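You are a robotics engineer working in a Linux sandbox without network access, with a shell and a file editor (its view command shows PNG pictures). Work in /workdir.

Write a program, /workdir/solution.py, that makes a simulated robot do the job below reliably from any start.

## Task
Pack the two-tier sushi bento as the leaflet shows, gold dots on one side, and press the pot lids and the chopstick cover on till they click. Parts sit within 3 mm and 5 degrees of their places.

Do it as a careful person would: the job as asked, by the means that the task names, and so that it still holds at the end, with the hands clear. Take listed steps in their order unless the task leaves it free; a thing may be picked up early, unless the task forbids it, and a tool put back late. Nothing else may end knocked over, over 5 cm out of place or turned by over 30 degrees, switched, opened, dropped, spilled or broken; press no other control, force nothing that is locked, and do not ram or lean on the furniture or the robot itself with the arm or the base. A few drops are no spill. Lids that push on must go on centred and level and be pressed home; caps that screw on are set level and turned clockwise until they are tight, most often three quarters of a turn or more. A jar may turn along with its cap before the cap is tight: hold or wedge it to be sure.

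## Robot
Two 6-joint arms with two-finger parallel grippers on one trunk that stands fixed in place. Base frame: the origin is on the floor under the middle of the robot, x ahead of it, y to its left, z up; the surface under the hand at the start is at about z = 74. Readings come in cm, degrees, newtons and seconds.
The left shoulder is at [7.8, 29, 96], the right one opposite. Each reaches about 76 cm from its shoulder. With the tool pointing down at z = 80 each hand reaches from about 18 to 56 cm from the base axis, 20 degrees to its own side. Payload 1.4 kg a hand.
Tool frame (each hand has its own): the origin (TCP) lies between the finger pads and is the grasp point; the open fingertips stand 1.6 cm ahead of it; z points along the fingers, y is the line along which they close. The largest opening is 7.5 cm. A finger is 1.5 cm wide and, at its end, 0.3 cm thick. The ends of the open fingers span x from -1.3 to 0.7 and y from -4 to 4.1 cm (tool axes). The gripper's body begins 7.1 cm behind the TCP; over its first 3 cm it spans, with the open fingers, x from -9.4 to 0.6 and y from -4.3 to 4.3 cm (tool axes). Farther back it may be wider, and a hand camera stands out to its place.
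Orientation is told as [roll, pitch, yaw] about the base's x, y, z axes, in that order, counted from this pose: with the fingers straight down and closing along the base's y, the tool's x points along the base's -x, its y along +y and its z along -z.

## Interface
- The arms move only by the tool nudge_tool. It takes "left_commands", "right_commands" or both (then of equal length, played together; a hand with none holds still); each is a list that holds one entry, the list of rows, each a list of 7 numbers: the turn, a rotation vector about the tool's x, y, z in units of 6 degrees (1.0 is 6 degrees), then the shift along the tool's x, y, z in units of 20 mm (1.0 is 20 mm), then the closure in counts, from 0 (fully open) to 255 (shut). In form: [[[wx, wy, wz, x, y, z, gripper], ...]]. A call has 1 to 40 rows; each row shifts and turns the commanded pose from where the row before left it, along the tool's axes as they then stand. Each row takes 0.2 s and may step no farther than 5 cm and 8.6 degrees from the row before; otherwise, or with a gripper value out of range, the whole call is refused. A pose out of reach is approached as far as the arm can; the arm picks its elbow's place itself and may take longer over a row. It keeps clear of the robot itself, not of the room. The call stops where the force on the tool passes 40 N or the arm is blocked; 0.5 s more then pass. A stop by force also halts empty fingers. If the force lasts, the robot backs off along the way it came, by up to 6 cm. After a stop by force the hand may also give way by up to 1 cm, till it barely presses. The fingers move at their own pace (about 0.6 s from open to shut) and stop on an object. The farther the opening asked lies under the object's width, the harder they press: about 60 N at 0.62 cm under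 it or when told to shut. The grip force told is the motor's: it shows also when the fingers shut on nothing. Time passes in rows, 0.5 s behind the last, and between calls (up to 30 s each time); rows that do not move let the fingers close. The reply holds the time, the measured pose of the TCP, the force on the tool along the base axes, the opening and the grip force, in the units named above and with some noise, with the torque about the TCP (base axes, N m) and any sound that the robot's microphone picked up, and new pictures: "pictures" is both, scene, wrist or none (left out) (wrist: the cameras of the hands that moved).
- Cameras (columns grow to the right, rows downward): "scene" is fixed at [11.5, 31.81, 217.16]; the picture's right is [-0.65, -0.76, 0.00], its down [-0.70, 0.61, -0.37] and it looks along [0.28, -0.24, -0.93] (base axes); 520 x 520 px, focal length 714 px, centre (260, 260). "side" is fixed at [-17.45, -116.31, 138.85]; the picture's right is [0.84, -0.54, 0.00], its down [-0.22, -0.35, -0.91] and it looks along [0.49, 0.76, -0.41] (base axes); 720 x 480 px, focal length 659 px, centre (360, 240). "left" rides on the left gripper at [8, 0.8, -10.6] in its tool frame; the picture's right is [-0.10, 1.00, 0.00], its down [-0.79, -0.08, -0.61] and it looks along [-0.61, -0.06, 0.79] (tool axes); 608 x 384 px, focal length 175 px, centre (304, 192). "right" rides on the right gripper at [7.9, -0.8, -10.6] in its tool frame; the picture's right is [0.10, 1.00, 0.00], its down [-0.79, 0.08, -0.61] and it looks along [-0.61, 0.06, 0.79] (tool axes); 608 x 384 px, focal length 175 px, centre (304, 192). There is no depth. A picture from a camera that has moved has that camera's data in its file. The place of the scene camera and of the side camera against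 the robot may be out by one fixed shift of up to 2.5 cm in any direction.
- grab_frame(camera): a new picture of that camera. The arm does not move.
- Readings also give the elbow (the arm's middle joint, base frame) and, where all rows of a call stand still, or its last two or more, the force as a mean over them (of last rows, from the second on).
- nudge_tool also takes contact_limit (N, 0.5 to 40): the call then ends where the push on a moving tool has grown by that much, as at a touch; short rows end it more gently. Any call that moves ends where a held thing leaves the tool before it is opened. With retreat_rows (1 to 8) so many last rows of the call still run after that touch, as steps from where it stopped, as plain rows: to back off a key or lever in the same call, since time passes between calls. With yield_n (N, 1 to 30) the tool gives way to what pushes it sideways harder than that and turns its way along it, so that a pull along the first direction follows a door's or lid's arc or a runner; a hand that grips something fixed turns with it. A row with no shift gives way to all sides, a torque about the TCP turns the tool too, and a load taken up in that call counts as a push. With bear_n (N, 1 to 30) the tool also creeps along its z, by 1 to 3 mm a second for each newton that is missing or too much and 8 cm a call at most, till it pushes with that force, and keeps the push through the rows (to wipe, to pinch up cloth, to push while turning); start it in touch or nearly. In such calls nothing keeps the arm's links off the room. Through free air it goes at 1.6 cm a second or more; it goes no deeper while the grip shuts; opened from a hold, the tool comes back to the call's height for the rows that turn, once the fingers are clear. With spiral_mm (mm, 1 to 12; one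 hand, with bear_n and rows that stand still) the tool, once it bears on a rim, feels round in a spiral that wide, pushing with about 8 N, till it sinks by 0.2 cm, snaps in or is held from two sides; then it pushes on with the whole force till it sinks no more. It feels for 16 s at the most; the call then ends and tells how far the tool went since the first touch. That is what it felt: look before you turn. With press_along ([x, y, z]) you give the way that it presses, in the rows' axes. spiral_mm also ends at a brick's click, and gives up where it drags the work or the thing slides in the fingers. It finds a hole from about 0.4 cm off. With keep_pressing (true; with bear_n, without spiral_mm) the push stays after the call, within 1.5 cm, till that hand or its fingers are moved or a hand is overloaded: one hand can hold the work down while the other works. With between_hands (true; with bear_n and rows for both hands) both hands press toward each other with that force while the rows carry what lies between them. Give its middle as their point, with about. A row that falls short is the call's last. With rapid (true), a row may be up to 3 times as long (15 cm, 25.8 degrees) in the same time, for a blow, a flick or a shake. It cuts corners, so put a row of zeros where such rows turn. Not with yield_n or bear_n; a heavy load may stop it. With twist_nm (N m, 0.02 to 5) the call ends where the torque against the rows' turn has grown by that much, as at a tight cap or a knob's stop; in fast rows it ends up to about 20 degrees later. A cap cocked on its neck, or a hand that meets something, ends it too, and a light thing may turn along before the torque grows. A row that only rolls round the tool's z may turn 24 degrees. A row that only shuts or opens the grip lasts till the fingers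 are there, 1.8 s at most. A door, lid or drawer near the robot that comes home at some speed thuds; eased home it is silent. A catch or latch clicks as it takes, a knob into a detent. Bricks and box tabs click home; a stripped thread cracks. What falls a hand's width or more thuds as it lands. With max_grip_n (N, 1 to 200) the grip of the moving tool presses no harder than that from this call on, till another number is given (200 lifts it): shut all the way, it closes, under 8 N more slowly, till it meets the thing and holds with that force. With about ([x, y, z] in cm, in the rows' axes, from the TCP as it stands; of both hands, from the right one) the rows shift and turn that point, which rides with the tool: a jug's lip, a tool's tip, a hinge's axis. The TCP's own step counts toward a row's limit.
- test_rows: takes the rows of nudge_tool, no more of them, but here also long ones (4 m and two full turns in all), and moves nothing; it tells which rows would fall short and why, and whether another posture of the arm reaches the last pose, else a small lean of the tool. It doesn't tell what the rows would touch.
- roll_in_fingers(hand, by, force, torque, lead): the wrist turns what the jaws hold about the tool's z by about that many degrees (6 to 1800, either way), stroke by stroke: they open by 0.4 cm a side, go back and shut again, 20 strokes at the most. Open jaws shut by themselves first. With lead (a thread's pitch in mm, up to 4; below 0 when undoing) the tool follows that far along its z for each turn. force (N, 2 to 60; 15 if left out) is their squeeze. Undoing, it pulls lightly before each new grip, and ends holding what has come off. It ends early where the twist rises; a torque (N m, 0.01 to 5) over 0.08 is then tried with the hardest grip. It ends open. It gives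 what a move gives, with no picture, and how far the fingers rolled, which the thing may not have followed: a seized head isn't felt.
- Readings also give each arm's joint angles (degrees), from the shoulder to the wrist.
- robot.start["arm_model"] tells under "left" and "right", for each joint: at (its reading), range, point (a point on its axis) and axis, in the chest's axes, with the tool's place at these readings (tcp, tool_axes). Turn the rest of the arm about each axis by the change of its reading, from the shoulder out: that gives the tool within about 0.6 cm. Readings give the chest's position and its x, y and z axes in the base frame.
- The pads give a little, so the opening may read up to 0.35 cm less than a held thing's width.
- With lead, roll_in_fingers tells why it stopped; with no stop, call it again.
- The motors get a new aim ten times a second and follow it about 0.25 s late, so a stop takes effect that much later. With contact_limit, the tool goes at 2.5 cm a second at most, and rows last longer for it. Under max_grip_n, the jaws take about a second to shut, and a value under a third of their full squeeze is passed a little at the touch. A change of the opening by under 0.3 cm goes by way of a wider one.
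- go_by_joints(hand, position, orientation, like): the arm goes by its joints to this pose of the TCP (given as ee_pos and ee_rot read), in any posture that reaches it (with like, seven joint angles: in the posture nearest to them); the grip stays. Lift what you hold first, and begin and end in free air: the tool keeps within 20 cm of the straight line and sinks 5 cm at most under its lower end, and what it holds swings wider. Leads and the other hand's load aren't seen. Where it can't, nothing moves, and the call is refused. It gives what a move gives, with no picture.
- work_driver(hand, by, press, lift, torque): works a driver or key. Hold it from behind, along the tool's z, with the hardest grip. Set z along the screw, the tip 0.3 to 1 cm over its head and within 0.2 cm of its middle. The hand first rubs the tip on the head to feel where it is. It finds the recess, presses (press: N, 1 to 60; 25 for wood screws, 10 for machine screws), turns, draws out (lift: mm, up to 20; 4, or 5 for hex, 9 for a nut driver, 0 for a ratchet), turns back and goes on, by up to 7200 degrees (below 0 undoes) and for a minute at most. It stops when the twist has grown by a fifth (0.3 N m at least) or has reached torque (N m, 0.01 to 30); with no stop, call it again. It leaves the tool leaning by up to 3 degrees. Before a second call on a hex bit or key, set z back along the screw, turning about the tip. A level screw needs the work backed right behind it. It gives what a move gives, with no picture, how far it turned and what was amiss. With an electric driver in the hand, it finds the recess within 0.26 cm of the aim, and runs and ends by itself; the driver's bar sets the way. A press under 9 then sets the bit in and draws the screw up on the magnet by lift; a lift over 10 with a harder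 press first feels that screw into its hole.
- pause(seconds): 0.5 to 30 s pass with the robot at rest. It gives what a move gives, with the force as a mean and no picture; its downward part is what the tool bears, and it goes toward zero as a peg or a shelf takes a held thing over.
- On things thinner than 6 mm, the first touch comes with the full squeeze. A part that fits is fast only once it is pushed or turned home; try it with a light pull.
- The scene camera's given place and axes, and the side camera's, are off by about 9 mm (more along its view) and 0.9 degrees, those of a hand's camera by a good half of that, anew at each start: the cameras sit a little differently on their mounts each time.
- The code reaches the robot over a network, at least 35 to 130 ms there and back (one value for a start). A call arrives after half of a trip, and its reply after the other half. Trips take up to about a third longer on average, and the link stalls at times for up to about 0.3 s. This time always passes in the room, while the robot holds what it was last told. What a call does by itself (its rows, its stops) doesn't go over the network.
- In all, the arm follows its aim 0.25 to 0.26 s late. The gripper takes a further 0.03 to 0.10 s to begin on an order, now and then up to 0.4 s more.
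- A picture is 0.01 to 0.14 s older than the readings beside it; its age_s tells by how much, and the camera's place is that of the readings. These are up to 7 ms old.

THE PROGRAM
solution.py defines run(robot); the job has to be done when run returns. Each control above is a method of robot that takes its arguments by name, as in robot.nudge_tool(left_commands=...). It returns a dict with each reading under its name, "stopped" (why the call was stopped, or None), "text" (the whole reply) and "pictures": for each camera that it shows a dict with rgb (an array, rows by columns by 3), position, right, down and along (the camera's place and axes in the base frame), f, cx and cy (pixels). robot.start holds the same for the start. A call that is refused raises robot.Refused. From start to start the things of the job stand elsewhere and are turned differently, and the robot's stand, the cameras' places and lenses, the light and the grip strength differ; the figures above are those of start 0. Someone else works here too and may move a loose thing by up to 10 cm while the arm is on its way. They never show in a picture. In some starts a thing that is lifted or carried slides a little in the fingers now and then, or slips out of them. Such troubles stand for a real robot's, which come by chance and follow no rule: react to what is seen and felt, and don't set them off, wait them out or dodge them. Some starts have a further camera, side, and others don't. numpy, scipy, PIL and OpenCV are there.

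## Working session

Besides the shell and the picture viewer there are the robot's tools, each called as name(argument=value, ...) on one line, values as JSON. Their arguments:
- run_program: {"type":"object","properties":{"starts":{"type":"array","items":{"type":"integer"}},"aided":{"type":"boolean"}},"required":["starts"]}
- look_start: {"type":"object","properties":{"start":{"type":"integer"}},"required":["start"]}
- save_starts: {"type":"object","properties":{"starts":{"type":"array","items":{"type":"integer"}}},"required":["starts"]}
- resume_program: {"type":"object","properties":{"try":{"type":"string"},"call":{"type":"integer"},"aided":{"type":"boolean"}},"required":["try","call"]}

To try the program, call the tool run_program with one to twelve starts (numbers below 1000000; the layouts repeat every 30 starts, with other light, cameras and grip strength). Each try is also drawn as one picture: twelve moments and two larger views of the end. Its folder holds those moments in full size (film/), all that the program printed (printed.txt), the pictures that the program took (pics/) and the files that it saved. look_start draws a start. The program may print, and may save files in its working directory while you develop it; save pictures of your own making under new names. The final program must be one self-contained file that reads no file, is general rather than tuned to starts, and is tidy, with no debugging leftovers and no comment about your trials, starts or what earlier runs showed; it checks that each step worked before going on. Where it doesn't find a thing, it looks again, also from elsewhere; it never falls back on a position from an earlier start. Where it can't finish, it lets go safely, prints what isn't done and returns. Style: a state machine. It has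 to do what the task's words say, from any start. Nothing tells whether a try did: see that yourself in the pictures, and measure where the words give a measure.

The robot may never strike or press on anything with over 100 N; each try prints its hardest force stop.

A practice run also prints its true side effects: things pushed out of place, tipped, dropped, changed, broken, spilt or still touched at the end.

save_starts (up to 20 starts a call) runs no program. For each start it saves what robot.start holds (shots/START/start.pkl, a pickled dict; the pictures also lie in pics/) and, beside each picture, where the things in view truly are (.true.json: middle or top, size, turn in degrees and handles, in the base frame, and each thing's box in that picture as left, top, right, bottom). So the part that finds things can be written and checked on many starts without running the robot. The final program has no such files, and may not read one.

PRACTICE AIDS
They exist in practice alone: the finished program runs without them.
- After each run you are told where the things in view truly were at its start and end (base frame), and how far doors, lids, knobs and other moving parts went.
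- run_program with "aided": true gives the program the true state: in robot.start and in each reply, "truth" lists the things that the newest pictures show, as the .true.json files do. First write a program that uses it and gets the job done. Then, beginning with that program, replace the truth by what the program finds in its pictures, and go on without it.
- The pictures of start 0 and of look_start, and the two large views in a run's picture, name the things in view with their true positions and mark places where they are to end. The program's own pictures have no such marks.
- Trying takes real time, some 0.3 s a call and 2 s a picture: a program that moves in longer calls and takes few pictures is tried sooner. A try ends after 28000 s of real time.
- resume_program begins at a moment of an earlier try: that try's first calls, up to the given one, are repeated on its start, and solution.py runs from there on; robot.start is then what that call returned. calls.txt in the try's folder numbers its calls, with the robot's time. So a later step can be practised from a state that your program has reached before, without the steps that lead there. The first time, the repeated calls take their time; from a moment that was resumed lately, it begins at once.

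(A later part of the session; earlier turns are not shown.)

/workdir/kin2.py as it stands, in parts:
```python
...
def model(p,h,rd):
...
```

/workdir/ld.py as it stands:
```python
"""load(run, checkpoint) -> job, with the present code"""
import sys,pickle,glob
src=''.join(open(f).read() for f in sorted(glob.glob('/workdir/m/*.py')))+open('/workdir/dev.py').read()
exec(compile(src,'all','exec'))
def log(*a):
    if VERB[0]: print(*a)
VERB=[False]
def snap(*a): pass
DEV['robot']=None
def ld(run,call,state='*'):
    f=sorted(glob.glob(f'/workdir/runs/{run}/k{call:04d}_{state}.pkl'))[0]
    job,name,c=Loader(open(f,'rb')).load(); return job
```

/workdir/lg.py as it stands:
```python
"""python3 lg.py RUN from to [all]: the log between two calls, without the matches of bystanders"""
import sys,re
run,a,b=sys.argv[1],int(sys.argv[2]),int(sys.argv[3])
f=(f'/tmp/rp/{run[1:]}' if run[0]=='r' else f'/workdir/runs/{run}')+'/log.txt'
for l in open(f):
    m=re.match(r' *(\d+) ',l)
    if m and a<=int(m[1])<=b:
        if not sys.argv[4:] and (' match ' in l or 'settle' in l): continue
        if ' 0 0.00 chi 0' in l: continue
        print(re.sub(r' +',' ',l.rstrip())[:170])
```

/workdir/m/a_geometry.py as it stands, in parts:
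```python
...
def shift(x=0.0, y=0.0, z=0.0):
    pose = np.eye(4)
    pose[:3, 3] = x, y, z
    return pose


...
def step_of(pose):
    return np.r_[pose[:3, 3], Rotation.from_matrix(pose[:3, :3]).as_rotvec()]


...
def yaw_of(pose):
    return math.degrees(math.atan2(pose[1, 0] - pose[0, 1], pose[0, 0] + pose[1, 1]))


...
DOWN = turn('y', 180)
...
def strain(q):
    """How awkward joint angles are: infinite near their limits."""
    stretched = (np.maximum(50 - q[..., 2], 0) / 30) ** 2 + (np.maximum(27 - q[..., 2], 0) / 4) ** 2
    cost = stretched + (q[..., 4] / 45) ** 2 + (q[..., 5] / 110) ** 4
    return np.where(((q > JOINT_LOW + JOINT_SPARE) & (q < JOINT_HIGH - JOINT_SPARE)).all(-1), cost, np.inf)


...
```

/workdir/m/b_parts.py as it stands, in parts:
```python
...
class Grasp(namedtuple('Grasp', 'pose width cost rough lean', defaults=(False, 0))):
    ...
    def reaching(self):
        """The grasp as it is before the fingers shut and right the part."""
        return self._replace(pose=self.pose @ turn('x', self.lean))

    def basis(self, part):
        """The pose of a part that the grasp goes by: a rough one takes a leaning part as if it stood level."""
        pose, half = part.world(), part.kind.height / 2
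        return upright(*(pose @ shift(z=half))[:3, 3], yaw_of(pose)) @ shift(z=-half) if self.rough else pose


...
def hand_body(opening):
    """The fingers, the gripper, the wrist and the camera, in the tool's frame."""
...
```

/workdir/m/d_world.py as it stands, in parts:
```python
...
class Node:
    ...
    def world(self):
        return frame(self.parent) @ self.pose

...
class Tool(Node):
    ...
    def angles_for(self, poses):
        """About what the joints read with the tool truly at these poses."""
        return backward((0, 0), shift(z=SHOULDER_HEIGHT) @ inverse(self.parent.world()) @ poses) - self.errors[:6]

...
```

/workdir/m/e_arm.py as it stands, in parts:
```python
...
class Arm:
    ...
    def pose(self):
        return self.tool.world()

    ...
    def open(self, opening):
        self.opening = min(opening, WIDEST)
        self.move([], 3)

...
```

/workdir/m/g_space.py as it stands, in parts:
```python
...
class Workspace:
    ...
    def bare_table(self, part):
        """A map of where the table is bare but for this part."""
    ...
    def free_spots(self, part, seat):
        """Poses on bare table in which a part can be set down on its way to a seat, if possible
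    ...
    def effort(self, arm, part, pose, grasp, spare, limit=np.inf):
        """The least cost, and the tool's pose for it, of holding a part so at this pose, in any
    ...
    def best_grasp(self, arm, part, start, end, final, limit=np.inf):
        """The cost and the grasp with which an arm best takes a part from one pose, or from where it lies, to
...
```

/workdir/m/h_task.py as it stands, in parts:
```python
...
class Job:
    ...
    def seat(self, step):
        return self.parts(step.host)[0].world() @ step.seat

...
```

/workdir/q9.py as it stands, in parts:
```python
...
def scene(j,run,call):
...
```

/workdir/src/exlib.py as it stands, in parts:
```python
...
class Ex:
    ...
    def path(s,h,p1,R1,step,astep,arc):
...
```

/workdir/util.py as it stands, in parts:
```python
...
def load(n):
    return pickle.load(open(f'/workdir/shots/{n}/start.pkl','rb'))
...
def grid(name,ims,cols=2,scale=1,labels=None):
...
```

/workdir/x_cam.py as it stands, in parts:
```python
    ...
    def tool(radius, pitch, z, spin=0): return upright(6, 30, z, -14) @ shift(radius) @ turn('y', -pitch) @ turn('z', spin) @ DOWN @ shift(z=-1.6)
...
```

```bash
cd /workdir && python lg.py 033_start28 1490 1665 | grep -v "route\|descend\|rise\|swing" | tail -70 | cut -c1-150
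```

```text
1561 snap 283 ['rice paper roll'] [True]
1561 TRUTH rice paper roll [ 0.28 0.56 -0.26] yaw 2.3 lean 1.9/24
1561 STATE PLAN 20 rice paper roll real 1668
1563 move rice paper roll left 4.6 red tier [ -0. -1.75 2.14 19.51 -19.51 87.98]
1563 STATE APPROACH 20 rice paper roll real 1675
1565 snap 284 ['rice paper roll'] [True]
1565 TRUTH rice paper roll [ 0.15 0.54 -0.27] yaw 0.0 lean 3.4/24
1570 snap 285 ['rice paper roll'] [True]
1570 TRUTH rice paper roll [ 0.12 0.49 -0.25] yaw -0.2 lean 3.6/24
1581 STATE GRASP 20 rice paper roll real 1688
1582 snap 286 ['rice paper roll'] [True]
1582 TRUTH rice paper roll [ 0.09 0.5 -0.22] yaw -0.5 lean 4.1/24
1589 width 3.43 3.4 6.6 [-0.19 0.25 -0.16 -0.63 -0.03 0.51]
1592 snap 287 ['rice paper roll'] [True]
1592 TRUTH rice paper roll [ 0.07 0.32 -0.07] yaw 0.4 lean 4.3/24
1592 in hand [-0.37 -0.05 0.19 1.7 0.53 0.55]
1592 STATE CARRY 20 rice paper roll real 1698
1594 STATE SET_DOWN 20 rice paper roll real 1703
1595 snap 288 ['rice paper roll', 'red tier'] [True, True]
1595 TRUTH rice paper roll [ 0.64 0.04 -0.24] yaw -2.3 lean 0.9/20 rel [ 0.63 -0.11 -0.32]
1595 TRUTH red tier [0. 0.14 0.07] yaw 0.4 lean 0.3/0
1595 align 0.35: 0.37 5.77 1.2
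1605 snap 289 ['rice paper roll', 'red tier'] [True, True]
1605 TRUTH rice paper roll [ 0.68 0.1 -0.18] yaw -1.8 lean 1.0/19 rel [ 0.65 -0.08 -0.25]
1605 TRUTH red tier [0.02 0.18 0.08] yaw 0.3 lean 0.3/0
1605 align 0.35: 0.21 2.23 0.7
1611 snap 290 ['rice paper roll', 'red tier'] [True, True]
1611 TRUTH rice paper roll [ 0.66 0.14 -0.18] yaw -1.8 lean 0.2/19 rel [ 0.63 -0.11 -0.26]
1611 TRUTH red tier [0.03 0.25 0.08] yaw 0.4 lean 0.3/0
1611 align 0.35: 0.11 0.33 0.2
1622 snap 291 ['rice paper roll', 'red tier'] [True, True]
1622 TRUTH rice paper roll [ 0.68 0.19 -0.18] yaw -1.6 lean 0.5/21 rel [ 0.63 -0.1 -0.25]
1622 TRUTH red tier [0.04 0.29 0.08] yaw 1.0 lean 0.3/0
1622 seated? [ 0.31 0.2 -0.27 0.75 -0.31 -0.65]
1622 shove 0.32 0.6
1630 snap 292 ['rice paper roll', 'red tier'] [True, True]
1630 TRUTH rice paper roll [ 0.38 0.17 -0.05] yaw -1.1 lean 0.4/21 rel [ 0.33 -0.12 -0.13]
1630 TRUTH red tier [0.04 0.29 0.07] yaw 1.0 lean 0.3/0
1630 shove 0.18 0.2
1633 snap 293 ['rice paper roll', 'red tier'] [True, True]
1633 TRUTH rice paper roll [ 0.39 0.19 -0.06] yaw -1.1 lean 0.4/21 rel [ 0.34 -0.11 -0.13]
1633 TRUTH red tier [0.05 0.31 0.07] yaw 1.1 lean 0.3/0
1633 shove 0.16 0.3
1639 snap 294 ['rice paper roll', 'red tier'] [True, True]
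1639 TRUTH rice paper roll [ 0.36 0.16 -0.03] yaw -0.9 lean 0.3/21 rel [ 0.31 -0.15 -0.1 ]
1639 TRUTH red tier [0.05 0.31 0.08] yaw 1.2 lean 0.3/0
1639 STATE RELEASE 20 rice paper roll real 1745
1644 STATE CHECK 20 rice paper roll real 1749
1647 snap 295 ['red tier', 'rice paper roll'] [True, True]
1647 TRUTH red tier [0.01 0.22 0.07] yaw 0.6 lean 0.3/0 rel [-0.31 -0.15 0.4 ]
1647 TRUTH rice paper roll [ 0.32 0.37 -0.32] yaw 1.1 lean 1.1/24
1647 CHECK rice paper roll [-0.45 -0.13 -0.41 -0.87 -0.08 2.47]
1647 STATE CHOOSE 20 rice paper roll real 1757
1647 STATE LOCATE 20 rice paper roll real 1757
1649 snap 296 ['rice paper roll'] [True]
1649 TRUTH rice paper roll [ 0.22 0.39 -0.32] yaw 0.9 lean 0.4/24
1649 STATE PLAN 20 rice paper roll real 1760
1653 STATE DRAW_NEARER 20 rice paper roll real 1783
1653 TROUBLE the rice paper roll is out of reach
1653 STATE RECOVER 20 rice paper roll real 1783
1654 STATE CHOOSE 20 rice paper roll real 1788
1654 STATE LOCATE 20 rice paper roll real 1788
1658 snap 297 ['rice paper roll'] [True]
1658 TRUTH rice paper roll [ 0.17 0.38 -0.28] yaw 0.8 lean 0.6/24
1658 STATE PLAN 20 rice paper roll real 1796
1662 STATE DRAW_NEARER 20 rice paper roll real 1819
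1662 TROUBLE the rice paper roll is out of reach
1662 STATE RECOVER 20 rice paper roll real 1820
1663 STATE CHOOSE 20 rice paper roll real 1824
1663 STATE LOCATE 20 rice paper roll real 1824
```

```bash
cd /workdir && python lg.py 033_start16 1280 1530 | grep -v "route\|descend\|rise\|swing\|snap" | tail -50 | cut -c1-150
```

```text
1377 STATE DRAW_NEARER 20 rice paper roll real 1495
1377 drag 2 [-27.8 54.28 65.7 19.04 -0.04 -54.7 ] [ 0.52 -0.23 4.53] [-0.91 0.41 0. ]
1380 TRUTH rice paper roll [ 0.29 0.15 -0.05] yaw -0.5 lean 2.3/0
1386 TRUTH rice paper roll [ 0.28 0.16 -0.04] yaw -0.6 lean 2.9/0
1398 TRUTH rice paper roll [ 0.16 0.09 -0.06] yaw -0.9 lean 3.1/0
1398 dragged [ 0.54 -0.28 0.12] [ 0.28 -0.15 -0.02] [1.6, -1.0, 1.4]
1405 TRUTH rice paper roll [0.15 0.08 0.03] yaw -0.7 lean 2.2/0
1405 STATE PLAN 20 rice paper roll real 1525
1407 STATE DRAW_NEARER 20 rice paper roll real 1531
1407 drag 2 [-27.99 53.35 67.4 18.29 0.01 -54.65] [ 0.52 -0.24 4.53] [-0.91 0.41 0. ]
1410 TRUTH rice paper roll [ 0.19 0.1 -0.03] yaw -0.6 lean 2.1/0
1416 TRUTH rice paper roll [ 0.18 0.11 -0.03] yaw -0.6 lean 1.8/0
1425 TRUTH rice paper roll [ 0.18 0.05 -0.05] yaw -1.0 lean 1.7/0
1425 dragged [ 0.48 -0.14 0.08] [ 0.23 -0.05 -0.02] [1.6, -0.7, 2.9]
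1432 TRUTH rice paper roll [ 0.29 0.19 -0.01] yaw -0.8 lean 1.8/0
1432 STATE PLAN 20 rice paper roll real 1558
1434 STATE DRAW_NEARER 20 rice paper roll real 1568
1434 drag 2 [-27.75 52.43 69.36 17.25 0.01 -54.64] [ 0.52 -0.23 4.53] [-0.91 0.41 0. ]
1437 TRUTH rice paper roll [ 0.33 0.17 -0.04] yaw -0.8 lean 1.6/0
1443 TRUTH rice paper roll [ 0.3 0.18 -0.03] yaw -0.9 lean 1.8/0
1456 TRUTH rice paper roll [ 0.19 -0.05 -0.05] yaw -1.1 lean 1.8/0
1456 dragged [ 0.77 -0.43 0.13] [ 0.25 -0.12 -0.02] [0.8, -1.2, 2.6]
1463 TRUTH rice paper roll [0.19 0.01 0. ] yaw -0.5 lean 1.9/0
1463 STATE PLAN 20 rice paper roll real 1598
1465 STATE DRAW_NEARER 20 rice paper roll real 1607
1465 drag 2 [-27.89 51.89 70.42 16.75 0.03 -54.63] [ 0.52 -0.23 4.53] [-0.91 0.41 0. ]
1468 TRUTH rice paper roll [ 0.23 0.01 -0.03] yaw -0.6 lean 1.8/0
1475 TRUTH rice paper roll [ 0.21 0. -0.02] yaw -0.6 lean 1.9/0
1486 TRUTH rice paper roll [ 0.2 0. -0.04] yaw -1.2 lean 1.8/0
1486 dragged [ 0.67 -0.29 0.13] [ 0.29 -0.09 -0.01] [0.0, -0.7, 2.1]
1493 TRUTH rice paper roll [ 0.34 -0.06 -0.13] yaw -0.9 lean 2.2/0
1493 TROUBLE the rice paper roll does not come nearer
1493 STATE RECOVER 20 rice paper roll real 1636
1495 STATE CHOOSE 20 rice paper roll real 1640
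1495 STATE LOCATE 20 rice paper roll real 1640
1497 TRUTH rice paper roll [ 0.3 -0.03 -0.12] yaw -0.6 lean 1.9/0
1497 STATE PLAN 20 rice paper roll real 1644
1499 STATE DRAW_NEARER 20 rice paper roll real 1651
1499 drag 2 [-25.86 52.62 66.58 19.89 -1.21 -26.14] [ 0.52 -0.23 4.53] [-0.91 0.41 0. ]
1502 TRUTH rice paper roll [ 0.28 0.01 -0.09] yaw -0.6 lean 2.0/0
1508 TRUTH rice paper roll [ 0.26 0.02 -0.06] yaw -0.7 lean 2.0/0
1519 TRUTH rice paper roll [-0.39 -2.41 -0.06] yaw 2.3 lean 2.0/24
1519 dragged [-1.63 0.58 -2.57] [0. 0. 0.] [2.0, -0.1, 0.6]
1527 TRUTH rice paper roll [ 0.18 0.01 -0.12] yaw 0.6 lean 1.4/24
1527 STATE PLAN 20 rice paper roll real 1680
1529 STATE DRAW_NEARER 20 rice paper roll real 1686
1529 TROUBLE the rice paper roll is out of reach
1529 STATE RECOVER 20 rice paper roll real 1686
1530 STATE CHOOSE 20 rice paper roll real 1688
1530 STATE LOCATE 20 rice paper roll real 1688
```

```bash
cd /workdir && export OMP_NUM_THREADS=1 && ls runs/033_start16/k1[23]*PLAN* runs/033_start18/k1[4-8]*PLAN* | tr '\n' ' ' && cat > /tmp/t1.py <<'E'
from ld import *
for run,call in (('033_start16',1377),('033_start18',1808),('033_start28',1649)):
    f=[f for f in sorted(glob.glob(f'/workdir/runs/{run}/k*_PLAN.pkl')) if int(os.path.basename(f)[1:5])<=call][-1]
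    j=ld(run,int(os.path.basename(f)[1:5]),'PLAN'); sp=j.space; p=j.part; seat=j.seat(j.step)
    print(run,p,p.world()[:3,3],yaw_of(p.world()),'seat',seat[:3,3],yaw_of(seat))
    for a in sp.arms:
        print('  ',a.side,'here',sp.best_grasp(a,p,None,p.world(),False)[0],'seat',sp.best_grasp(a,p,seat,seat,True)[0])
    print('  ',[(str(q),q.world()[:3,3].round(1).tolist()) for q in j.model.parts if q not in j.placed])
E
python /tmp/t1.py
```

```text
runs/033_start16/k1231_PLAN.pkl runs/033_start16/k1286_PLAN.pkl runs/033_start16/k1315_PLAN.pkl runs/033_start16/k1347_PLAN.pkl runs/033_start16/k1375_PLAN.pkl runs/033_start18/k1436_PLAN.pkl runs/033_start18/k1494_PLAN.pkl runs/033_start18/k1554_PLAN.pkl runs/033_start18/k1601_PLAN.pkl runs/033_start18/k1633_PLAN.pkl runs/033_start18/k1683_PLAN.pkl runs/033_start18/k1717_PLAN.pkl runs/033_start18/k1747_PLAN.pkl runs/033_start18/k1777_PLAN.pkl runs/033_start18/k1806_PLAN.pkl runs/033_start18/k1811_PLAN.pkl runs/033_start18/k1816_PLAN.pkl runs/033_start18/k1821_PLAN.pkl runs/033_start18/k1826_PLAN.pkl runs/033_start18/k1831_PLAN.pkl runs/033_start18/k1836_PLAN.pkl runs/033_start18/k1841_PLAN.pkl runs/033_start18/k1846_PLAN.pkl 033_start16 rice paper roll [59.75  5.82 74.57] 88.54213414849652 seat [ 50.77 -13.43  78.66] -87.48599739725086
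   right here 3.3162271001877905 seat 8.975318845589955
   left here 1.3885282384169955 seat inf
   [('black tier', [50.9, -19.7, 74.0]), ('leaflet', [86.0, -19.2, 74.0]), ('lid', [44.6, -44.7, 74.0]), ('chopstick cover', [66.6, -18.0, 74.0]), ('rice paper roll', [59.7, 5.8, 74.6]), ('rice ball', [41.6, 5.7, 74.3]), ('chopstick', [39.0, -20.4, 75.0]), ('chopstick', [35.4, -20.6, 75.0])]
033_start18 rice paper roll [46.21 19.83 74.47] 2.1364196520274206 seat [54.99 -7.76 78.68] -90.70185637845937
   right here 4.602903328097076 seat 11.886998579460819
   left here 0.8619898543571253 seat inf
   [('black tier', [54.9, -14.1, 74.1]), ('leaflet', [82.4, -19.7, 74.0]), ('lid', [40.4, -38.6, 74.0]), ('chopstick cover', [67.2, -17.1, 73.9]), ('rice paper roll', [46.2, 19.8, 74.5]), ('rice ball', [41.6, 8.2, 74.6]), ('chopstick', [41.4, -12.7, 75.1]), ('chopstick', [38.0, -13.9, 75.1])]
033_start28 rice paper roll [49.01 -3.22 78.28] -89.10505589643955 seat [49.18 -3.69 78.69] -91.4435359865079
   right here inf seat 9.794655315447011
   left here inf seat 13.804682893778917
   [('black tier', [49.1, -10.0, 74.1]), ('leaflet', [77.9, -12.9, 74.0]), ('lid', [40.6, -33.3, 74.0]), ('chopstick cover', [64.2, -9.8, 73.9]), ('rice paper roll', [49.0, -3.2, 78.3]), ('rice ball', [39.2, 7.9, 74.5]), ('chopstick', [36.0, -10.2, 75.1]), ('chopstick', [32.5, -9.1, 75.1])]
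```

```bash
cd /workdir && export OMP_NUM_THREADS=1 && grep -h "move rice paper roll" runs/03[23]_*/log.txt | sed 's/  */ /g' | cut -c1-110 | head -40; diff bak/m_0845/h_task.py m/h_task.py | head -60; diff bak/m_0845/b_parts.py m/b_parts.py
```

```text
1114 move rice paper roll right 1.1 red tier [ -0. -0.16 2.18 11.71 -11.71 88.98]
1299 move rice paper roll right 1.0 red tier [ -0. -0.16 2.18 11.71 -11.71 88.98]
1273 move rice paper roll right 4.3 None [ -0. -0.33 2.1 25.72 -25.72 86.83]
1319 move rice paper roll right 1.0 red tier [ -0. -0.16 2.18 11.71 -11.71 88.98]
1266 move rice paper roll left 1.0 red tier [ -0. -0.16 2.18 11.71 -11.71 88.98]
1336 move rice paper roll right 8.0 None [ -0.31 0. 2.35 15.61 -15.61 -88.54]
1378 move rice paper roll right 1.0 red tier [-0. -0.05 2.2 3.91 -3.91 89.47]
1439 move rice paper roll right 2.8 red tier [-0. -1.55 2.2 3.91 -3.91 89.47]
1172 move rice paper roll left 1.1 red tier [ -0. -0.16 2.18 11.71 -11.71 88.98]
1188 move rice paper roll right 2.2 red tier [ -0. -3.16 2.18 11.71 -11.71 88.98]
1199 move rice paper roll right 1.1 red tier [ -0. -0.16 2.18 11.71 -11.71 88.98]
1264 move rice paper roll right 1.2 red tier [-0. -0.05 2.2 3.91 -3.91 89.47]
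1366 move rice paper roll right 1.0 red tier [ -0. -0.16 2.18 11.71 -11.71 88.98]
1276 move rice paper roll left 19.4 None [ -0.99 0.41 2.53 23.25 -45.72 -89.89]
1343 move rice paper roll right 6.5 None [ -0.29 -0.41 2.29 -3.96 -27.27 90.6 ]
1398 move rice paper roll right 1.0 red tier [ -0. -0.16 2.18 11.71 -11.71 88.98]
 902 move rice paper roll left 4.8 red tier [ -0. -3.25 2.14 19.51 -19.51 87.98]
 972 move rice paper roll right 3.9 red tier [-0. -1.55 2.2 3.91 -3.91 89.47]
1504 move rice paper roll right 1.2 red tier [ -0. -0.16 2.18 11.71 -11.71 88.98]
1362 move rice paper roll right 1.0 red tier [-0. -0.05 2.2 3.91 -3.91 89.47]
1292 move rice paper roll right 1.1 red tier [-0. -0.05 2.2 3.91 -3.91 89.47]
1512 move rice paper roll right 1.4 red tier [ -0. -0.16 2.18 11.71 -11.71 88.98]
1296 move rice paper roll right 4.3 None [ -0. -1.83 2.1 25.72 -25.72 86.83]
1336 move rice paper roll right 1.0 red tier [ -0. -0.16 2.18 11.71 -11.71 88.98]
1296 move rice paper roll right 12.0 None [ -0. -3.46 1.99 38.84 -38.84 83.29]
1339 move rice paper roll right 1.3 red tier [ -0. -1.66 2.18 11.71 -11.71 88.98]
1118 move rice paper roll left 2.7 red tier [ -0. -3.16 2.18 11.71 -11.71 88.98]
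1084 move rice paper roll left 1.3 red tier [ -0. -0.16 2.18 11.71 -11.71 88.98]
1166 move rice paper roll right 3.5 red tier [-0. -0.05 2.2 3.91 -3.91 89.47]
1563 move rice paper roll left 4.6 red tier [ -0. -1.75 2.14 19.51 -19.51 87.98]
23,24c23,24
<     Step(ROLL, RED_TIER, shift(-6.3, 0, UPPER_FLOOR)),
<     Step(BALL, RED_TIER, shift(-0.6, 0, UPPER_FLOOR)),
---
>     Step(ROLL, RED_TIER, shift(-6.3, 0.05, UPPER_FLOOR)),
>     Step(BALL, RED_TIER, shift(-0.55, 0.07, UPPER_FLOOR)),
124c124
<         """Measures by sight whether the part of a step sits in its place."""
---
>         """Measures by sight whether the part of a step sits in its place. Lengthwise, the walls see to that for a divider."""
129c129,130
<         seat = nearest_turn(part.kind.period, self.seat(step), part.world())
---
>         seat = self.seat(step)
>         part.align(seat)
135c136,138
<         aside, _, turned = miss(part.world(), nearest_turn(part.kind.period, self.seat(step), part.world()))
---
>         if part.kind is DIVIDER:
>             part.pose = part.pose @ shift((inverse(part.world()) @ self.seat(step))[0, 3])
>         aside, _, turned = miss(part.world(), self.seat(step))
138c141
<         return aside < (0.6 if part.kind is DIVIDER else 0.45 if step.gate else within) and turned < 18 * within
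---
>         return aside < (0.45 if step.gate else within) and turned < 18 * within
163c166,167
<         space.complete(KINDS)
---
>         space.complete(KINDS, space.scene)
>         space.complete(KINDS, View(self.robot.start['pictures']['scene'], space.overhead_gain, space.overhead.world()), 0.35)
430c434
<         if height > 0.45:
---
>         if height > 0.9:
16c16,17
< SLANTS = [(pitch, 0) for pitch in (15, 5, 25, -5, 33, 40, 46, 50, -15, -25, -35)] + [(5, -7), (5, 7), (5, -12), (5, 12)]
---
> SLANTS = [(pitch, 0) for pitch in (15, 5, 25, -5, 33, 40, 46, 50, -15, -25, -35)]
> SLANTS += [(pitch, side * lean) for pitch, lean in ((5, 7), (5, 12), (25, 7), (40, 7)) for side in (-1, 1)]
75c76
< RICE, WRAP = ('rice', 'cream', 'bamboo', 'white'), ('cream', 'rice', 'bamboo', 'carrot', 'avocado')
---
> RICE, WRAP = ('rice', 'cream', 'bamboo'), ('cream', 'rice', 'bamboo', 'carrot', 'avocado')
137c138
<     patches = [Patch((filling,), (2.6,), circle(0.45)), Patch(RICE, (2.6,), circle(1.5), circle(0.95))]
---
>     patches = [Patch((filling,), (2.6,), circle(0.45)), Patch(RICE + ('white',), (2.6,), circle(1.5), circle(0.95))]
160c161
<     patches = [Patch(('rice', 'cream', 'bamboo'), (2.6,), face, rounded(band, 0.2)),
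---
>     patches = [Patch(RICE, (2.6,), face, rounded(band, 0.2)),
173,174c174,175
<     return Kind('chopstick', 360, [prism(plan, 0, 0.6)], [Outline(prism(plan, 0.59, 0.6), WOOD)],
<                 plain(WOOD, plan, (0.6,)), grasps, 20)
---
>     patches = plain(WOOD, plan, (0.6,)) + [Patch(BLACK, (0.6,), rectangle(16, 0.8, y=y), wanted=False) for y in (-1.3, 1.3)]
>     return Kind('chopstick', 360, [prism(plan, 0, 0.6)], [Outline(prism(plan, 0.59, 0.6), WOOD)], patches, grasps, 20)
```

```bash
cd /workdir && export OMP_NUM_THREADS=1 && cat > /tmp/t1.py <<'E'
from ld import *
for run,call in (('033_start16',1286),('033_start18',1806)):
    j=ld(run,call,'PLAN'); sp=j.space; p=j.part; seat=j.seat(j.step); a=sp.right
    print(run)
    for g in p.kind.grasps[:14]:
        tools=seat@p.kind.turns@g.pose
        st=strain(a.tool.angles_for(tools)); k=st.argmin()
        gaps,above=sp.gaps(hand_body(4.2),tools[k],0.6,(p,))
        print('  %.2f'%g.cost,(step_of(g.pose@DOWN)*[1,1,1,57,57,57]).round(1),st.round(1),a.tool.angles_for(tools[k]).round(0),gaps.round(2))
E
python /tmp/t1.py
```

```text
033_start16
  0.01 [ -0.   -0.2   2.2  11.7 -11.7  89. ] [ 0. inf] [ 20.  46.  65.  52.  -3. -18.] [0.6  0.6  0.6  0.31 0.6  0.6  0.6  0.6  0.6  0.6  0.6  0.6  0.6  0.6 ]
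  0.06 [-0.  -0.1  2.2  3.9 -3.9 89.5] [ 0. inf] [ 19.  56.  46.  70.   1. -17.] [0.6  0.6  0.6  0.31 0.6  0.6  0.6  0.6  0.6  0.6  0.6  0.6  0.6  0.6 ]
  0.19 [ -0.   -1.7   2.2  11.7 -11.7  89. ] [ 0. inf] [ 21.  43.  71.  49.  -3. -18.] [0.6 0.6 0.6 0.3 0.6 0.6 0.6 0.6 0.6 0.6 0.6 0.6 0.6 0.6]
  0.19 [ -0.    1.3   2.2  11.7 -11.7  89. ] [ 0. inf] [ 20.  49.  59.  54.  -3. -17.] [0.6  0.6  0.6  0.31 0.6  0.6  0.6  0.6  0.6  0.6  0.6  0.6  0.6  0.6 ]
  0.22 [ -0.   -0.3   2.1  19.5 -19.5  88. ] [ 0. inf] [ 22.  38.  80.  35.  -6. -18.] [0.6  0.6  0.6  0.17 0.6  0.6  0.6  0.6  0.6  0.6  0.6  0.6  0.6  0.6 ]
  0.24 [-0.  -1.6  2.2  3.9 -3.9 89.5] [ 0. inf] [ 20.  52.  53.  66.   0. -18.] [0.6  0.6  0.6  0.31 0.6  0.6  0.6  0.6  0.6  0.6  0.6  0.6  0.6  0.6 ]
  0.24 [-0.   1.4  2.2  3.9 -3.9 89.5] [0.2 inf] [ 19.  61.  37.  74.   1. -17.] [0.6  0.6  0.6  0.31 0.6  0.6  0.6  0.6  0.6  0.6  0.6  0.6  0.6  0.6 ]
  0.37 [ 0.   0.1  2.2 -3.9  3.9 89.5] [inf inf] [ 18.  75.  12.  95.   3. -16.] [0.6  0.6  0.6  0.27 0.6  0.6  0.6  0.6  0.6  0.6  0.6  0.6  0.6  0.6 ]
  0.40 [ -0.   -1.8   2.1  19.5 -19.5  88. ] [ 0. inf] [ 22.  36.  85.  33.  -7. -19.] [0.6  0.6  0.6  0.17 0.6  0.6  0.6  0.6  0.6  0.6  0.6  0.6  0.6  0.6 ]
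  0.40 [ -0.    1.2   2.1  19.5 -19.5  88. ] [ 0. inf] [ 21.  41.  76.  37.  -6. -17.] [0.6  0.6  0.6  0.17 0.6  0.6  0.6  0.6  0.6  0.6  0.6  0.6  0.6  0.6 ]
  0.55 [ 0.  -1.4  2.2 -3.9  3.9 89.5] [0.5 inf] [ 19.  66.  29.  87.   3. -17.] [0.6  0.6  0.6  0.27 0.6  0.6  0.6  0.6  0.6  0.6  0.6  0.6  0.6  0.6 ]
  0.55 [ 0.   1.6  2.2 -3.9  3.9 89.5] [inf inf] [ 18.  77.   8.  97.   3. -16.] [0.6  0.6  0.6  0.27 0.6  0.6  0.6  0.6  0.6  0.6  0.6  0.6  0.6  0.6 ]
  0.56 [ -0.   -0.3   2.1  25.7 -25.7  86.8] [ 0. inf] [ 23.  34.  91.  21.  -9. -18.] [0.6  0.6  0.6  0.11 0.6  0.6  0.6  0.6  0.6  0.6  0.6  0.6  0.6  0.6 ]
  0.73 [ -0.   -3.2   2.2  11.7 -11.7  89. ] [ 0. inf] [ 22.  40.  76.  47.  -3. -19.] [0.6  0.6  0.6  0.29 0.6  0.6  0.6  0.6  0.6  0.6  0.6  0.6  0.6  0.6 ]
033_start18
  0.01 [ -0.   -0.2   2.2  11.7 -11.7  89. ] [1.6 inf] [ 25.  68.  23.  75.  -6. -27.] [0.6  0.6  0.6  0.31 0.6  0.6  0.6  0.6  0.6  0.6  0.6  0.6  0.6  0.6 ]
  0.06 [-0.  -0.1  2.2  3.9 -3.9 89.5] [inf inf] [ 24.  76.   9.  90.  -2. -26.] [0.6  0.6  0.6  0.31 0.6  0.6  0.6  0.6  0.6  0.6  0.6  0.6  0.6  0.6 ]
  0.19 [ -0.   -1.7   2.2  11.7 -11.7  89. ] [0.3 inf] [ 26.  62.  35.  69.  -6. -28.] [0.6 0.6 0.6 0.3 0.6 0.6 0.6 0.6 0.6 0.6 0.6 0.6 0.6 0.6]
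  0.19 [ -0.    1.3   2.2  11.7 -11.7  89. ] [inf inf] [ 24.  75.   9.  82.  -6. -26.] [0.6  0.6  0.6  0.31 0.6  0.6  0.6  0.6  0.6  0.6  0.6  0.6  0.6  0.6 ]
  0.22 [ -0.   -0.3   2.1  19.5 -19.5  88. ] [0.1 inf] [ 26.  55.  51.  52. -11. -27.] [0.6  0.6  0.6  0.17 0.6  0.6  0.6  0.6  0.6  0.6  0.6  0.6  0.6  0.6 ]
  0.24 [-0.  -1.6  2.2  3.9 -3.9 89.5] [inf inf] [ 24.  76.   9.  91.  -2. -27.] [0.6  0.6  0.6  0.31 0.6  0.6  0.6  0.6  0.6  0.6  0.6  0.6  0.6  0.6 ]
  0.24 [-0.   1.4  2.2  3.9 -3.9 89.5] [inf inf] [ 23.  76.   9.  90.  -2. -26.] [0.6  0.6  0.6  0.31 0.6  0.6  0.6  0.6  0.6  0.6  0.6  0.6  0.6  0.6 ]
  0.37 [ 0.   0.1  2.2 -3.9  3.9 89.5] [inf inf] [ 22.  77.   9.  98.   2. -25.] [0.6  0.6  0.6  0.27 0.6  0.6  0.6  0.6  0.6  0.6  0.6  0.6  0.6  0.6 ]
  0.40 [ -0.   -1.8   2.1  19.5 -19.5  88. ] [0.1 inf] [ 27.  51.  57.  49. -11. -28.] [0.6  0.6  0.6  0.17 0.6  0.6  0.6  0.6  0.6  0.6  0.6  0.6  0.6  0.6 ]
  0.40 [ -0.    1.2   2.1  19.5 -19.5  88. ] [0.1 inf] [ 26.  58.  44.  55. -10. -26.] [0.6  0.6  0.6  0.17 0.6  0.6  0.6  0.6  0.6  0.6  0.6  0.6  0.6  0.6 ]
  0.55 [ 0.  -1.4  2.2 -3.9  3.9 89.5] [inf inf] [ 23.  77.   9.  98.   2. -25.] [0.6  0.6  0.6  0.27 0.6  0.6  0.6  0.6  0.6  0.6  0.6  0.6  0.6  0.6 ]
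  0.55 [ 0.   1.6  2.2 -3.9  3.9 89.5] [inf inf] [ 22.  77.   9.  98.   2. -24.] [0.6  0.6  0.6  0.27 0.6  0.6  0.6  0.6  0.6  0.6  0.6  0.6  0.6  0.6 ]
  0.56 [ -0.   -0.3   2.1  25.7 -25.7  86.8] [0.1 inf] [ 28.  48.  65.  37. -15. -27.] [0.6  0.6  0.6  0.11 0.6  0.6  0.6  0.6  0.6  0.6  0.6  0.6  0.6  0.6 ]
  0.73 [ -0.   -3.2   2.2  11.7 -11.7  89. ] [0.1 inf] [ 26.  58.  44.  65.  -6. -28.] [0.6  0.6  0.6  0.29 0.6  0.6  0.6  0.6  0.6  0.6  0.6  0.6  0.6  0.6 ]
```

```bash
cd /workdir && export OMP_NUM_THREADS=1 && cat > /tmp/t1.py <<'E'
from ld import *
for run,call in (('033_start16',1286),('033_start18',1806)):
    j=ld(run,call,'PLAN'); sp=j.space; p=j.part; seat=j.seat(j.step); a=sp.right
    print(run,[sp.best_grasp(a,p,None,seat,True)[0] for a in sp.arms], len(sp.bad_poses))
    for a in sp.arms:
      for g in p.kind.grasps[:6]:
        print('  ',a.side,sp.effort(a,p,g.basis(p),g.reaching(),1.6)[0],sp.effort(a,p,seat,g,.8)[0])
    a=sp.right; g=p.kind.grasps[0]; tools=seat@p.kind.turns@g.pose
    print(strain(a.tool.angles_for(tools)),strain(a.tool.angles_for(shift(z=5.)@tools)),a.tool.angles_for(shift(z=5.)@tools), a.tool.errors[:6])
E
python /tmp/t1.py; grep -n "def strain" -A16 m/a_geometry.py; grep -n "^JOINT" m/a_geometry.py
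```

```text
033_start16 [inf, inf] 0
   right inf 0.9580076152714805
   right inf 1.0185917139098404
   right inf 1.0162659814574106
   right inf 0.9384850115874138
   right inf 2.1231973376347937
   right inf 0.9415199458687751
   left inf inf
   left inf inf
   left inf inf
   left inf inf
   left inf inf
   left inf inf
[ 0. inf] [ 0. inf] [[ 20.43  42.49  59.3   60.94  -2.77 -17.82]
 [ 20.27  53.91  38.99  98.29   6.78 162.45]] [ 0.01 -0.07  0.5   3.22 -1.82 -0.49]
033_start18 [inf, inf] 0
   right inf inf
   right inf inf
   right inf 1.6320109314756626
   right inf inf
   right inf 2.180058024168095
   right inf inf
   left 0.3100798985610918 inf
   left 0.17206298416115387 inf
   left 0.33361156281974613 inf
   left 0.28857476898476864 inf
   left 0.55132904790904 inf
   left 0.19008474823435728 inf
[1.59  inf] [inf inf] [[ 24.82  69.55   9.1   87.72  -6.09 -26.87]
 [ 24.62  70.65   9.1  113.87   6.6  153.6 ]] [-0.    1.16 -0.1  -0.    0.3   2.12]
151:def strain(q):
152-    """How awkward joint angles are: infinite near their limits."""
153-    stretched = (np.maximum(50 - q[..., 2], 0) / 30) ** 2 + (np.maximum(27 - q[..., 2], 0) / 4) ** 2
154-    cost = stretched + (q[..., 4] / 45) ** 2 + (q[..., 5] / 110) ** 4
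155-    return np.where(((q > JOINT_LOW + JOINT_SPARE) & (q < JOINT_HIGH - JOINT_SPARE)).all(-1), cost, np.inf)
156-
157-
158-# --------------------------------------------------------------------------------------- solids
159-
160-class Solid:
161-    """The convex hull of some points."""
162-
163-    def __init__(self, points):
164-        hull = ConvexHull(points)
165-        self.points = hull.points[hull.vertices]
166-        self.centre = self.points.mean(0)
167-        self.planes = np.unique(hull.equations.round(5) + 0.0, axis=0)
110:JOINT_LOW, JOINT_HIGH = np.array([-110, -60, 9, -72, -86, -117]), np.array([110, 116, 150, 100.5, 86, 117])
111:JOINT_SPARE = np.array([0, 2, 4, 2, 5, 5])
112:JOINT_STIFFNESS = np.array([140, 140, 140, 25, 17, 17])  # N cm for each degree
113:JOINT_FRICTION = np.array([0, 0.4, 0.2, 0.25, 0.15, 0.1])  # degrees by which a moving joint trails
```

```bash
cd /workdir && export OMP_NUM_THREADS=1 && cat > /tmp/t1.py <<'E'
from q9 import *
from util import grid
ims=[]
for run,call in (('033_start16',1286),('033_start18',1806)):
    j=ld(run,call,'PLAN'); scene(j,run,call+4); sp=j.space; p=j.part; seat=j.seat(j.step); a=sp.right
    S=sp.free_spots(p,seat); print(run,len(S),[s[:2,3] for s in S[::6]])
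    for s in S[:12]:
        print('  ',s[:2,3],round(yaw_of(s)),[round(sp.best_grasp(a,p,s,seat,True)[0],1) for a in sp.arms],[round(sp.best_grasp(a,p,None,s,False)[0],1) for a in sp.arms])
    b=sp.bare_table(p); im=np.dstack([b*200]*3).astype(np.uint8); cv2.polylines(im,[sp.extent],True,(255,0,0),1)
    ims+=[cv2.resize(np.clip(sp.scene.rgb*1.2,0,255).astype(np.uint8),(520,520)),cv2.resize(im.transpose(1,0,2)[::-1,::-1],(520,520*148//290),interpolation=0)]
ims=[np.pad(i,((0,520-i.shape[0]),(0,0),(0,0))) for i in ims]
grid('a',ims,2,1)
E
python /tmp/t1.py
```

```text
033_start16 30 [array([72.5, 16.5]), array([72.5, 11.5]), array([72.5,  6.5]), array([72.5, -0.5]), array([77.,  9.])]
   [72.5 16.5] 0 [inf, inf] [inf, np.float64(7.8)]
   [72.5 16.5] 30 [inf, inf] [inf, inf]
   [72.5 16.5] 60 [inf, inf] [inf, np.float64(2.9)]
   [72.5 16.5] 90 [inf, inf] [inf, np.float64(2.5)]
   [72.5 16.5] 120 [inf, inf] [inf, np.float64(11.6)]
   [72.5 16.5] 150 [inf, inf] [inf, np.float64(7.0)]
   [72.5 11.5] 0 [inf, inf] [inf, np.float64(8.3)]
   [72.5 11.5] 30 [inf, inf] [inf, inf]
   [72.5 11.5] 60 [inf, inf] [inf, np.float64(3.1)]
   [72.5 11.5] 90 [inf, inf] [inf, np.float64(3.1)]
   [72.5 11.5] 120 [inf, inf] [inf, np.float64(11.5)]
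   [72.5 11.5] 150 [inf, inf] [inf, np.float64(7.1)]
033_start18 30 [array([67.5, 22.5]), array([68. , 17.5]), array([68.5, 12.5]), array([69. ,  7.5]), array([69. ,  2.5])]
   [67.5 22.5] 0 [inf, inf] [inf, np.float64(3.5)]
   [67.5 22.5] 30 [inf, inf] [inf, np.float64(3.8)]
   [67.5 22.5] 60 [inf, inf] [inf, np.float64(1.9)]
   [67.5 22.5] 90 [inf, inf] [inf, np.float64(1.7)]
   [67.5 22.5] 120 [inf, inf] [inf, np.float64(2.6)]
   [67.5 22.5] 150 [inf, inf] [inf, np.float64(3.4)]
   [68.  17.5] 0 [inf, inf] [inf, np.float64(3.5)]
   [68.  17.5] 30 [inf, inf] [inf, np.float64(3.9)]
   [68.  17.5] 60 [inf, inf] [inf, np.float64(2.1)]
   [68.  17.5] 90 [inf, inf] [inf, np.float64(1.9)]
   [68.  17.5] 120 [inf, inf] [inf, np.float64(3.2)]
   [68.  17.5] 150 [inf, inf] [inf, np.float64(3.9)]
```

View /workdir/v/a.png

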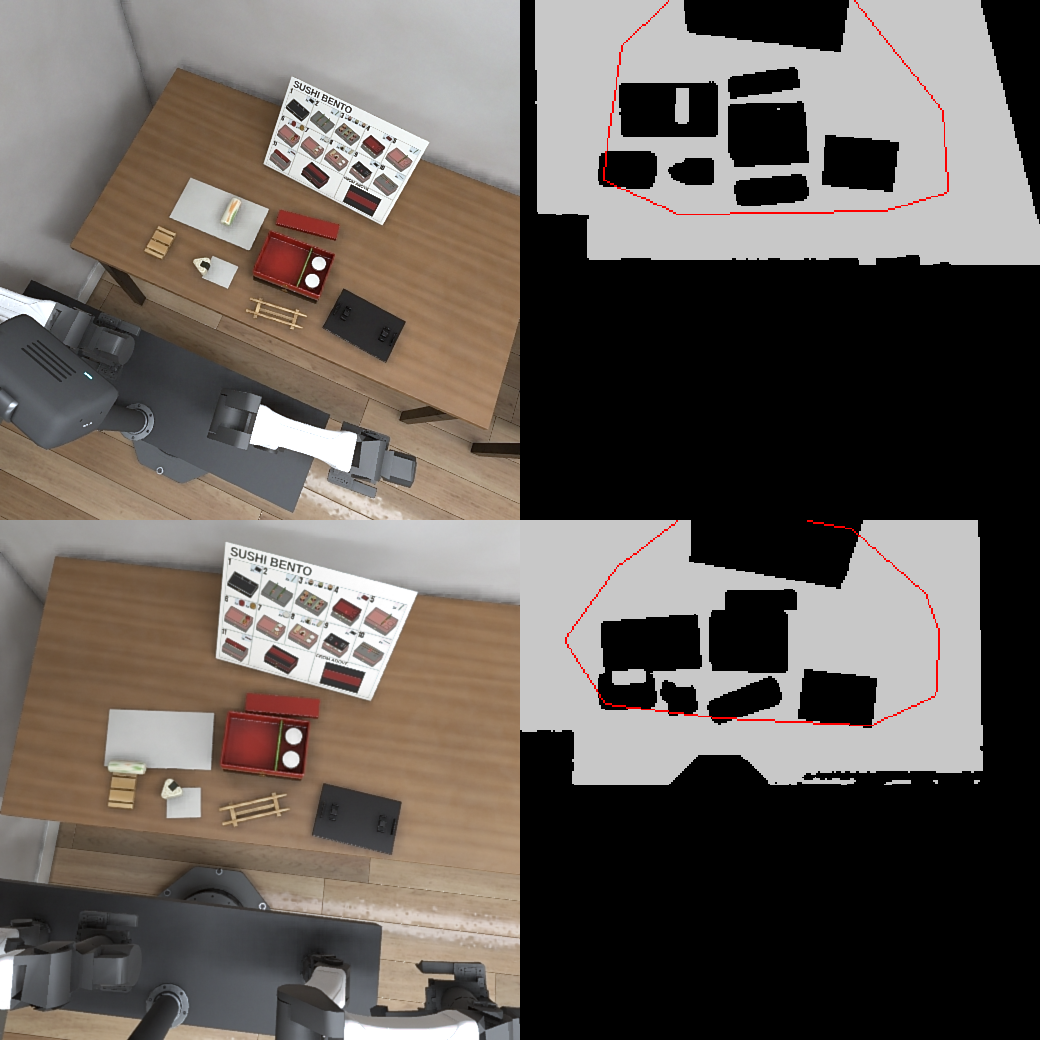

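```bash
cd /workdir && python lg.py 033_start28 1490 1561 | grep -v "route\|descend\|rise\|swing\|snap" | tail -30 | cut -c1-150; echo; for r in runs/03[123]_*; do grep "TRUTH rice paper roll" $r/log.txt | sed 's/.*lean [0-9.]*\///; s/ .*//' | uniq | tr '\n' ' ' | cut -c1-70 | sed "s|^|$(basename $r) |"; echo; done | grep -v '^$' | awk '{m=0; for(i=2;i<=NF;i++) if($i>m) m=$i; if(m>4) print}'
```

```text
1510 flat [ 0.03 -0.16] 0.16 0.0
1510 TRUTH peanut pot [0.12 0.13 0.07] yaw -0.0 lean 0.3/0
1510 STATE CHOOSE 20 pot lid real 1589
1510 STATE LOCATE 20 rice paper roll real 1589
1513 TRUTH rice paper roll [0.05 0.83 0.19] yaw 1.3 lean 3.5/24
1513 STATE PLAN 20 rice paper roll real 1596
1515 STATE DRAW_NEARER 20 rice paper roll real 1608
1515 drag 10 [-11.47 55.87 67.32 16.69 0.97 -57.21] [ 0.48 -0.06 4.45] [-8.86 1.12 0. ]
1518 TRUTH rice paper roll [0.06 0.83 0.19] yaw 1.2 lean 3.7/24
1524 TRUTH rice paper roll [0.06 0.83 0.19] yaw 1.1 lean 3.9/24
1538 TRUTH rice paper roll [-0.12 0.84 0.12] yaw 1.8 lean 3.9/11
1538 dragged [ 0.84 -0.1 -0.77] [-0.39 -0.01 0.03] [3.3, -0.3, 1.7]
1540 TRUTH rice paper roll [-0.48 0.76 -0.17] yaw 6.9 lean 3.9/2
1540 dragged [ 0.92 -0.32 -0.75] [-0.09 0.07 0.01] [2.2, -0.5, 1.8]
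1542 TRUTH rice paper roll [-0.64 0.85 -0.36] yaw 8.9 lean 3.8/14
1542 dragged [ 1.09 -0.25 -0.24] [-0.04 -0. 0.01] [1.5, -0.3, 1.9]
1544 TRUTH rice paper roll [-0.67 0.82 -0.35] yaw 8.7 lean 3.7/17
1544 dragged [ 1.09 -0.21 -0.14] [-0.11 0.04 0.01] [1.4, -0.7, 3.7]
1546 TRUTH rice paper roll [-0.09 0.08 -0.33] yaw 6.6 lean 3.7/25
1546 dragged [ 0.77 0.12 -0.36] [-0.51 -0.73 0.02] [0.0, 0.4, 3.5]
1548 TRUTH rice paper roll [-0.3 -0.03 -0.33] yaw 7.1 lean 3.7/24
1548 dragged [ 0.88 -0.17 -0.4 ] [ 0.05 0.02 -0.01] [2.2, 0.6, 2.6]
1550 TRUTH rice paper roll [-0.26 -0.01 -0.35] yaw 7.1 lean 3.8/24
1550 dragged [ 0.95 -0.12 -0.42] [ 0.12 -0.06 -0.01] [0.7, -0.3, 3.5]
1552 TRUTH rice paper roll [ 0.03 -0.36 -0.61] yaw 4.9 lean 8.8/24
1552 dragged [ 1.02 -0.14 -0.49] [ 0.24 -0.35 -0.25] [1.7, -0.3, 3.7]
1554 TRUTH rice paper roll [ 0.07 -0.43 -0.68] yaw 5.5 lean 9.5/24
1554 dragged [ 0.78 -0.18 -0.48] [ 0.09 -0.06 -0.07] [1.6, 0.3, 3.3]
1561 TRUTH rice paper roll [ 0.28 0.56 -0.26] yaw 2.3 lean 1.9/24
1561 STATE PLAN 20 rice paper roll real 1668

032_start20 24 0 3 2 1 0 
032_start3 24 30 29 28 0 1 2 0 
032_start7 0 1 24 1 0 3 4 3 0 
032_start8 15 23 24 23 24 
033_start15 6 3 0 
033_start16 0 24 
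033_start18 0 4 11 0 2 3 2 5 22 36 53 155 158 155 174 178 162 147 133 122 155 122 
033_start2 5 6 5 6 4 0 
033_start24 9 8 18 24 29 28 26 2 3 0 1 0 1 0 
033_start28 24 11 2 14 17 25 24 20 19 21 24 
```

```bash
cd /workdir && python lg.py 033_start29 372 400 | grep -v "descend\|rise" | tail -30 | cut -c1-170; python - <<'E'
import pickle
L=pickle.load(open('/workdir/runs/033_start29/replies.pkl','rb'))
for n,a,o in L:
    if 386<=o['call']<=400:
        t=o.get('truth'); t=t and (t['things'] if isinstance(t,dict) else t)
        print(o['call'],n,o['clock'],o['right_ee_pos'],o['right_ee_rot'],o.get('heard'),t and [(x['centre'],x['tilt']) for x in t if x['name']=='carrot maki'])
E
```

```text
 387 in hand [-0.16 0.07 0. 0.14 -0.17 0.05]
 387 STATE CARRY 20 carrot maki real 459
 388 route 0.3 0 4
 389 REPLY stopped in row 11 (right hand): the held thing left the tool; the commanded pose is now the measured one [] {'stopped in row 11 (right hand)': 'the held thing 
 389 TROUBLE the right arm stopped: stopped in row 11 (right hand): the held thing left the tool; the commanded pose is now the measured one
 389 STATE RECOVER 20 carrot maki real 462
 390 route 0.3 0 0
 391 swing right 11 [-23.3 47.65 50.82 66.54 0.56 1.35] lead [ 0.09 -0.04 -0.2 ]
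 392 snap 81 ['carrot maki'] [False]
 392 TRUTH carrot maki [-26.13 19.41 -0.2 ] yaw -0.0 lean 0.0/90
 392 route 0.3 0 0
 393 swing right 9 [-21.56 46.87 53.74 64.79 0.27 0.64] lead [0.18 0.33 0.46]
 394 snap 82 ['carrot maki'] [False]
 394 TRUTH carrot maki [-26.13 19.41 -0.2 ] yaw -0.0 lean 0.0/90
 394 route 0.3 0 0
 395 swing right 27 [-84.87 -20.34 105.55 84.39 -0.3 -0.52] lead [0. 0.03 0.15]
 395 route 0.3 0 0
 396 swing left 23 [-85.52 -21.2 105.16 85.84 -0.43 0.41] lead [ 0.35 -0.45 -0.26]
 397 STATE CHOOSE 20 carrot maki real 474
 397 STATE LOCATE 20 carrot maki real 474
 397 route 0.3 0 0
 398 swing left 27 [-26.33 47.26 58.16 59.93 2.03 -3.36] lead [ 0.31 -0.18 -0.09]
 399 snap 83 ['carrot maki'] [True]
 399 TRUTH carrot maki [-0.14 0.23 -0.13] yaw -0.0 lean 1.5/0
 399 STATE PLAN 20 carrot maki real 478
 399 move carrot maki right 2.0 black tier [ -0.25 0. 2.34 0. -24.87 0. ]
 399 STATE APPROACH 20 carrot maki real 478
 399 route 0.3 0 0
 400 swing left 26 [ 0.09 -24.11 63.5 80.9 0.25 -0.5 ] lead [-0.08 -0.15 -0.25]
 400 route 0.3 0 2
386 nudge_tool 707.9 [41.59, -63.39, 78.99] [-0.4, -21.0, -43.8] None [([47.4, 10.5, 75.9], 0), ([42.1, -61.9, 77.5], 0)]
387 nudge_tool 708.7 [41.61, -63.35, 78.96] [-0.4, -21.0, -43.8] None [([47.4, 10.5, 75.9], 0), ([42.1, -61.9, 77.5], 0)]
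388 nudge_tool 710.3 [41.66, -63.31, 80.45] [-0.4, -20.9, -43.8] None [([47.4, 10.5, 75.9], 0), ([42.1, -61.9, 78.9], 0)]
389 nudge_tool 713.2 [49.85, -48.93, 84.16] [-2.1, -17.4, -1.3] None [([47.4, 10.5, 75.9], 0), ([63.0, -60.5, 75.8], 90)]
390 nudge_tool 714.5 [49.7, -49.04, 84.08] [-2.2, -17.1, -1.4] None [([47.4, 10.5, 75.9], 0), ([74.1, -66.3, 75.8], 90)]
391 nudge_tool 717.6 [50.5, -49.1, 85.72] [0.2, -15.0, -21.9] None [([47.4, 10.5, 75.9], 0), ([76.2, -67.5, 75.8], 90)]
392 nudge_tool 718.4 [50.5, -49.11, 85.72] [0.2, -15.0, -21.9] None [([47.4, 10.5, 75.9], 0), ([76.2, -67.5, 75.8], 90)]
393 nudge_tool 721.4 [50.52, -47.56, 85.04] [0.1, -14.6, -20.9] None [([47.4, 10.5, 75.9], 0), ([76.2, -67.5, 75.8], 90)]
394 nudge_tool 722.2 [50.52, -47.56, 85.05] [0.1, -14.7, -20.9] None [([47.4, 10.5, 75.9], 0), ([76.2, -67.5, 75.8], 90)]
395 nudge_tool 728.7 [7.56, -47.9, 98.43] [-0.2, -10.4, -85.4] None [([47.4, 10.5, 75.9], 0), ([76.2, -67.5, 75.8], 90)]
396 nudge_tool 734.2 [7.55, -47.9, 98.42] [-0.2, -10.4, -85.4] None [([47.4, 10.5, 75.9], 0), ([76.2, -67.5, 75.8], 90)]Traceback (most recent call last):
  File "<stdin>", line 6, in <module>
KeyError: 'clock'
```

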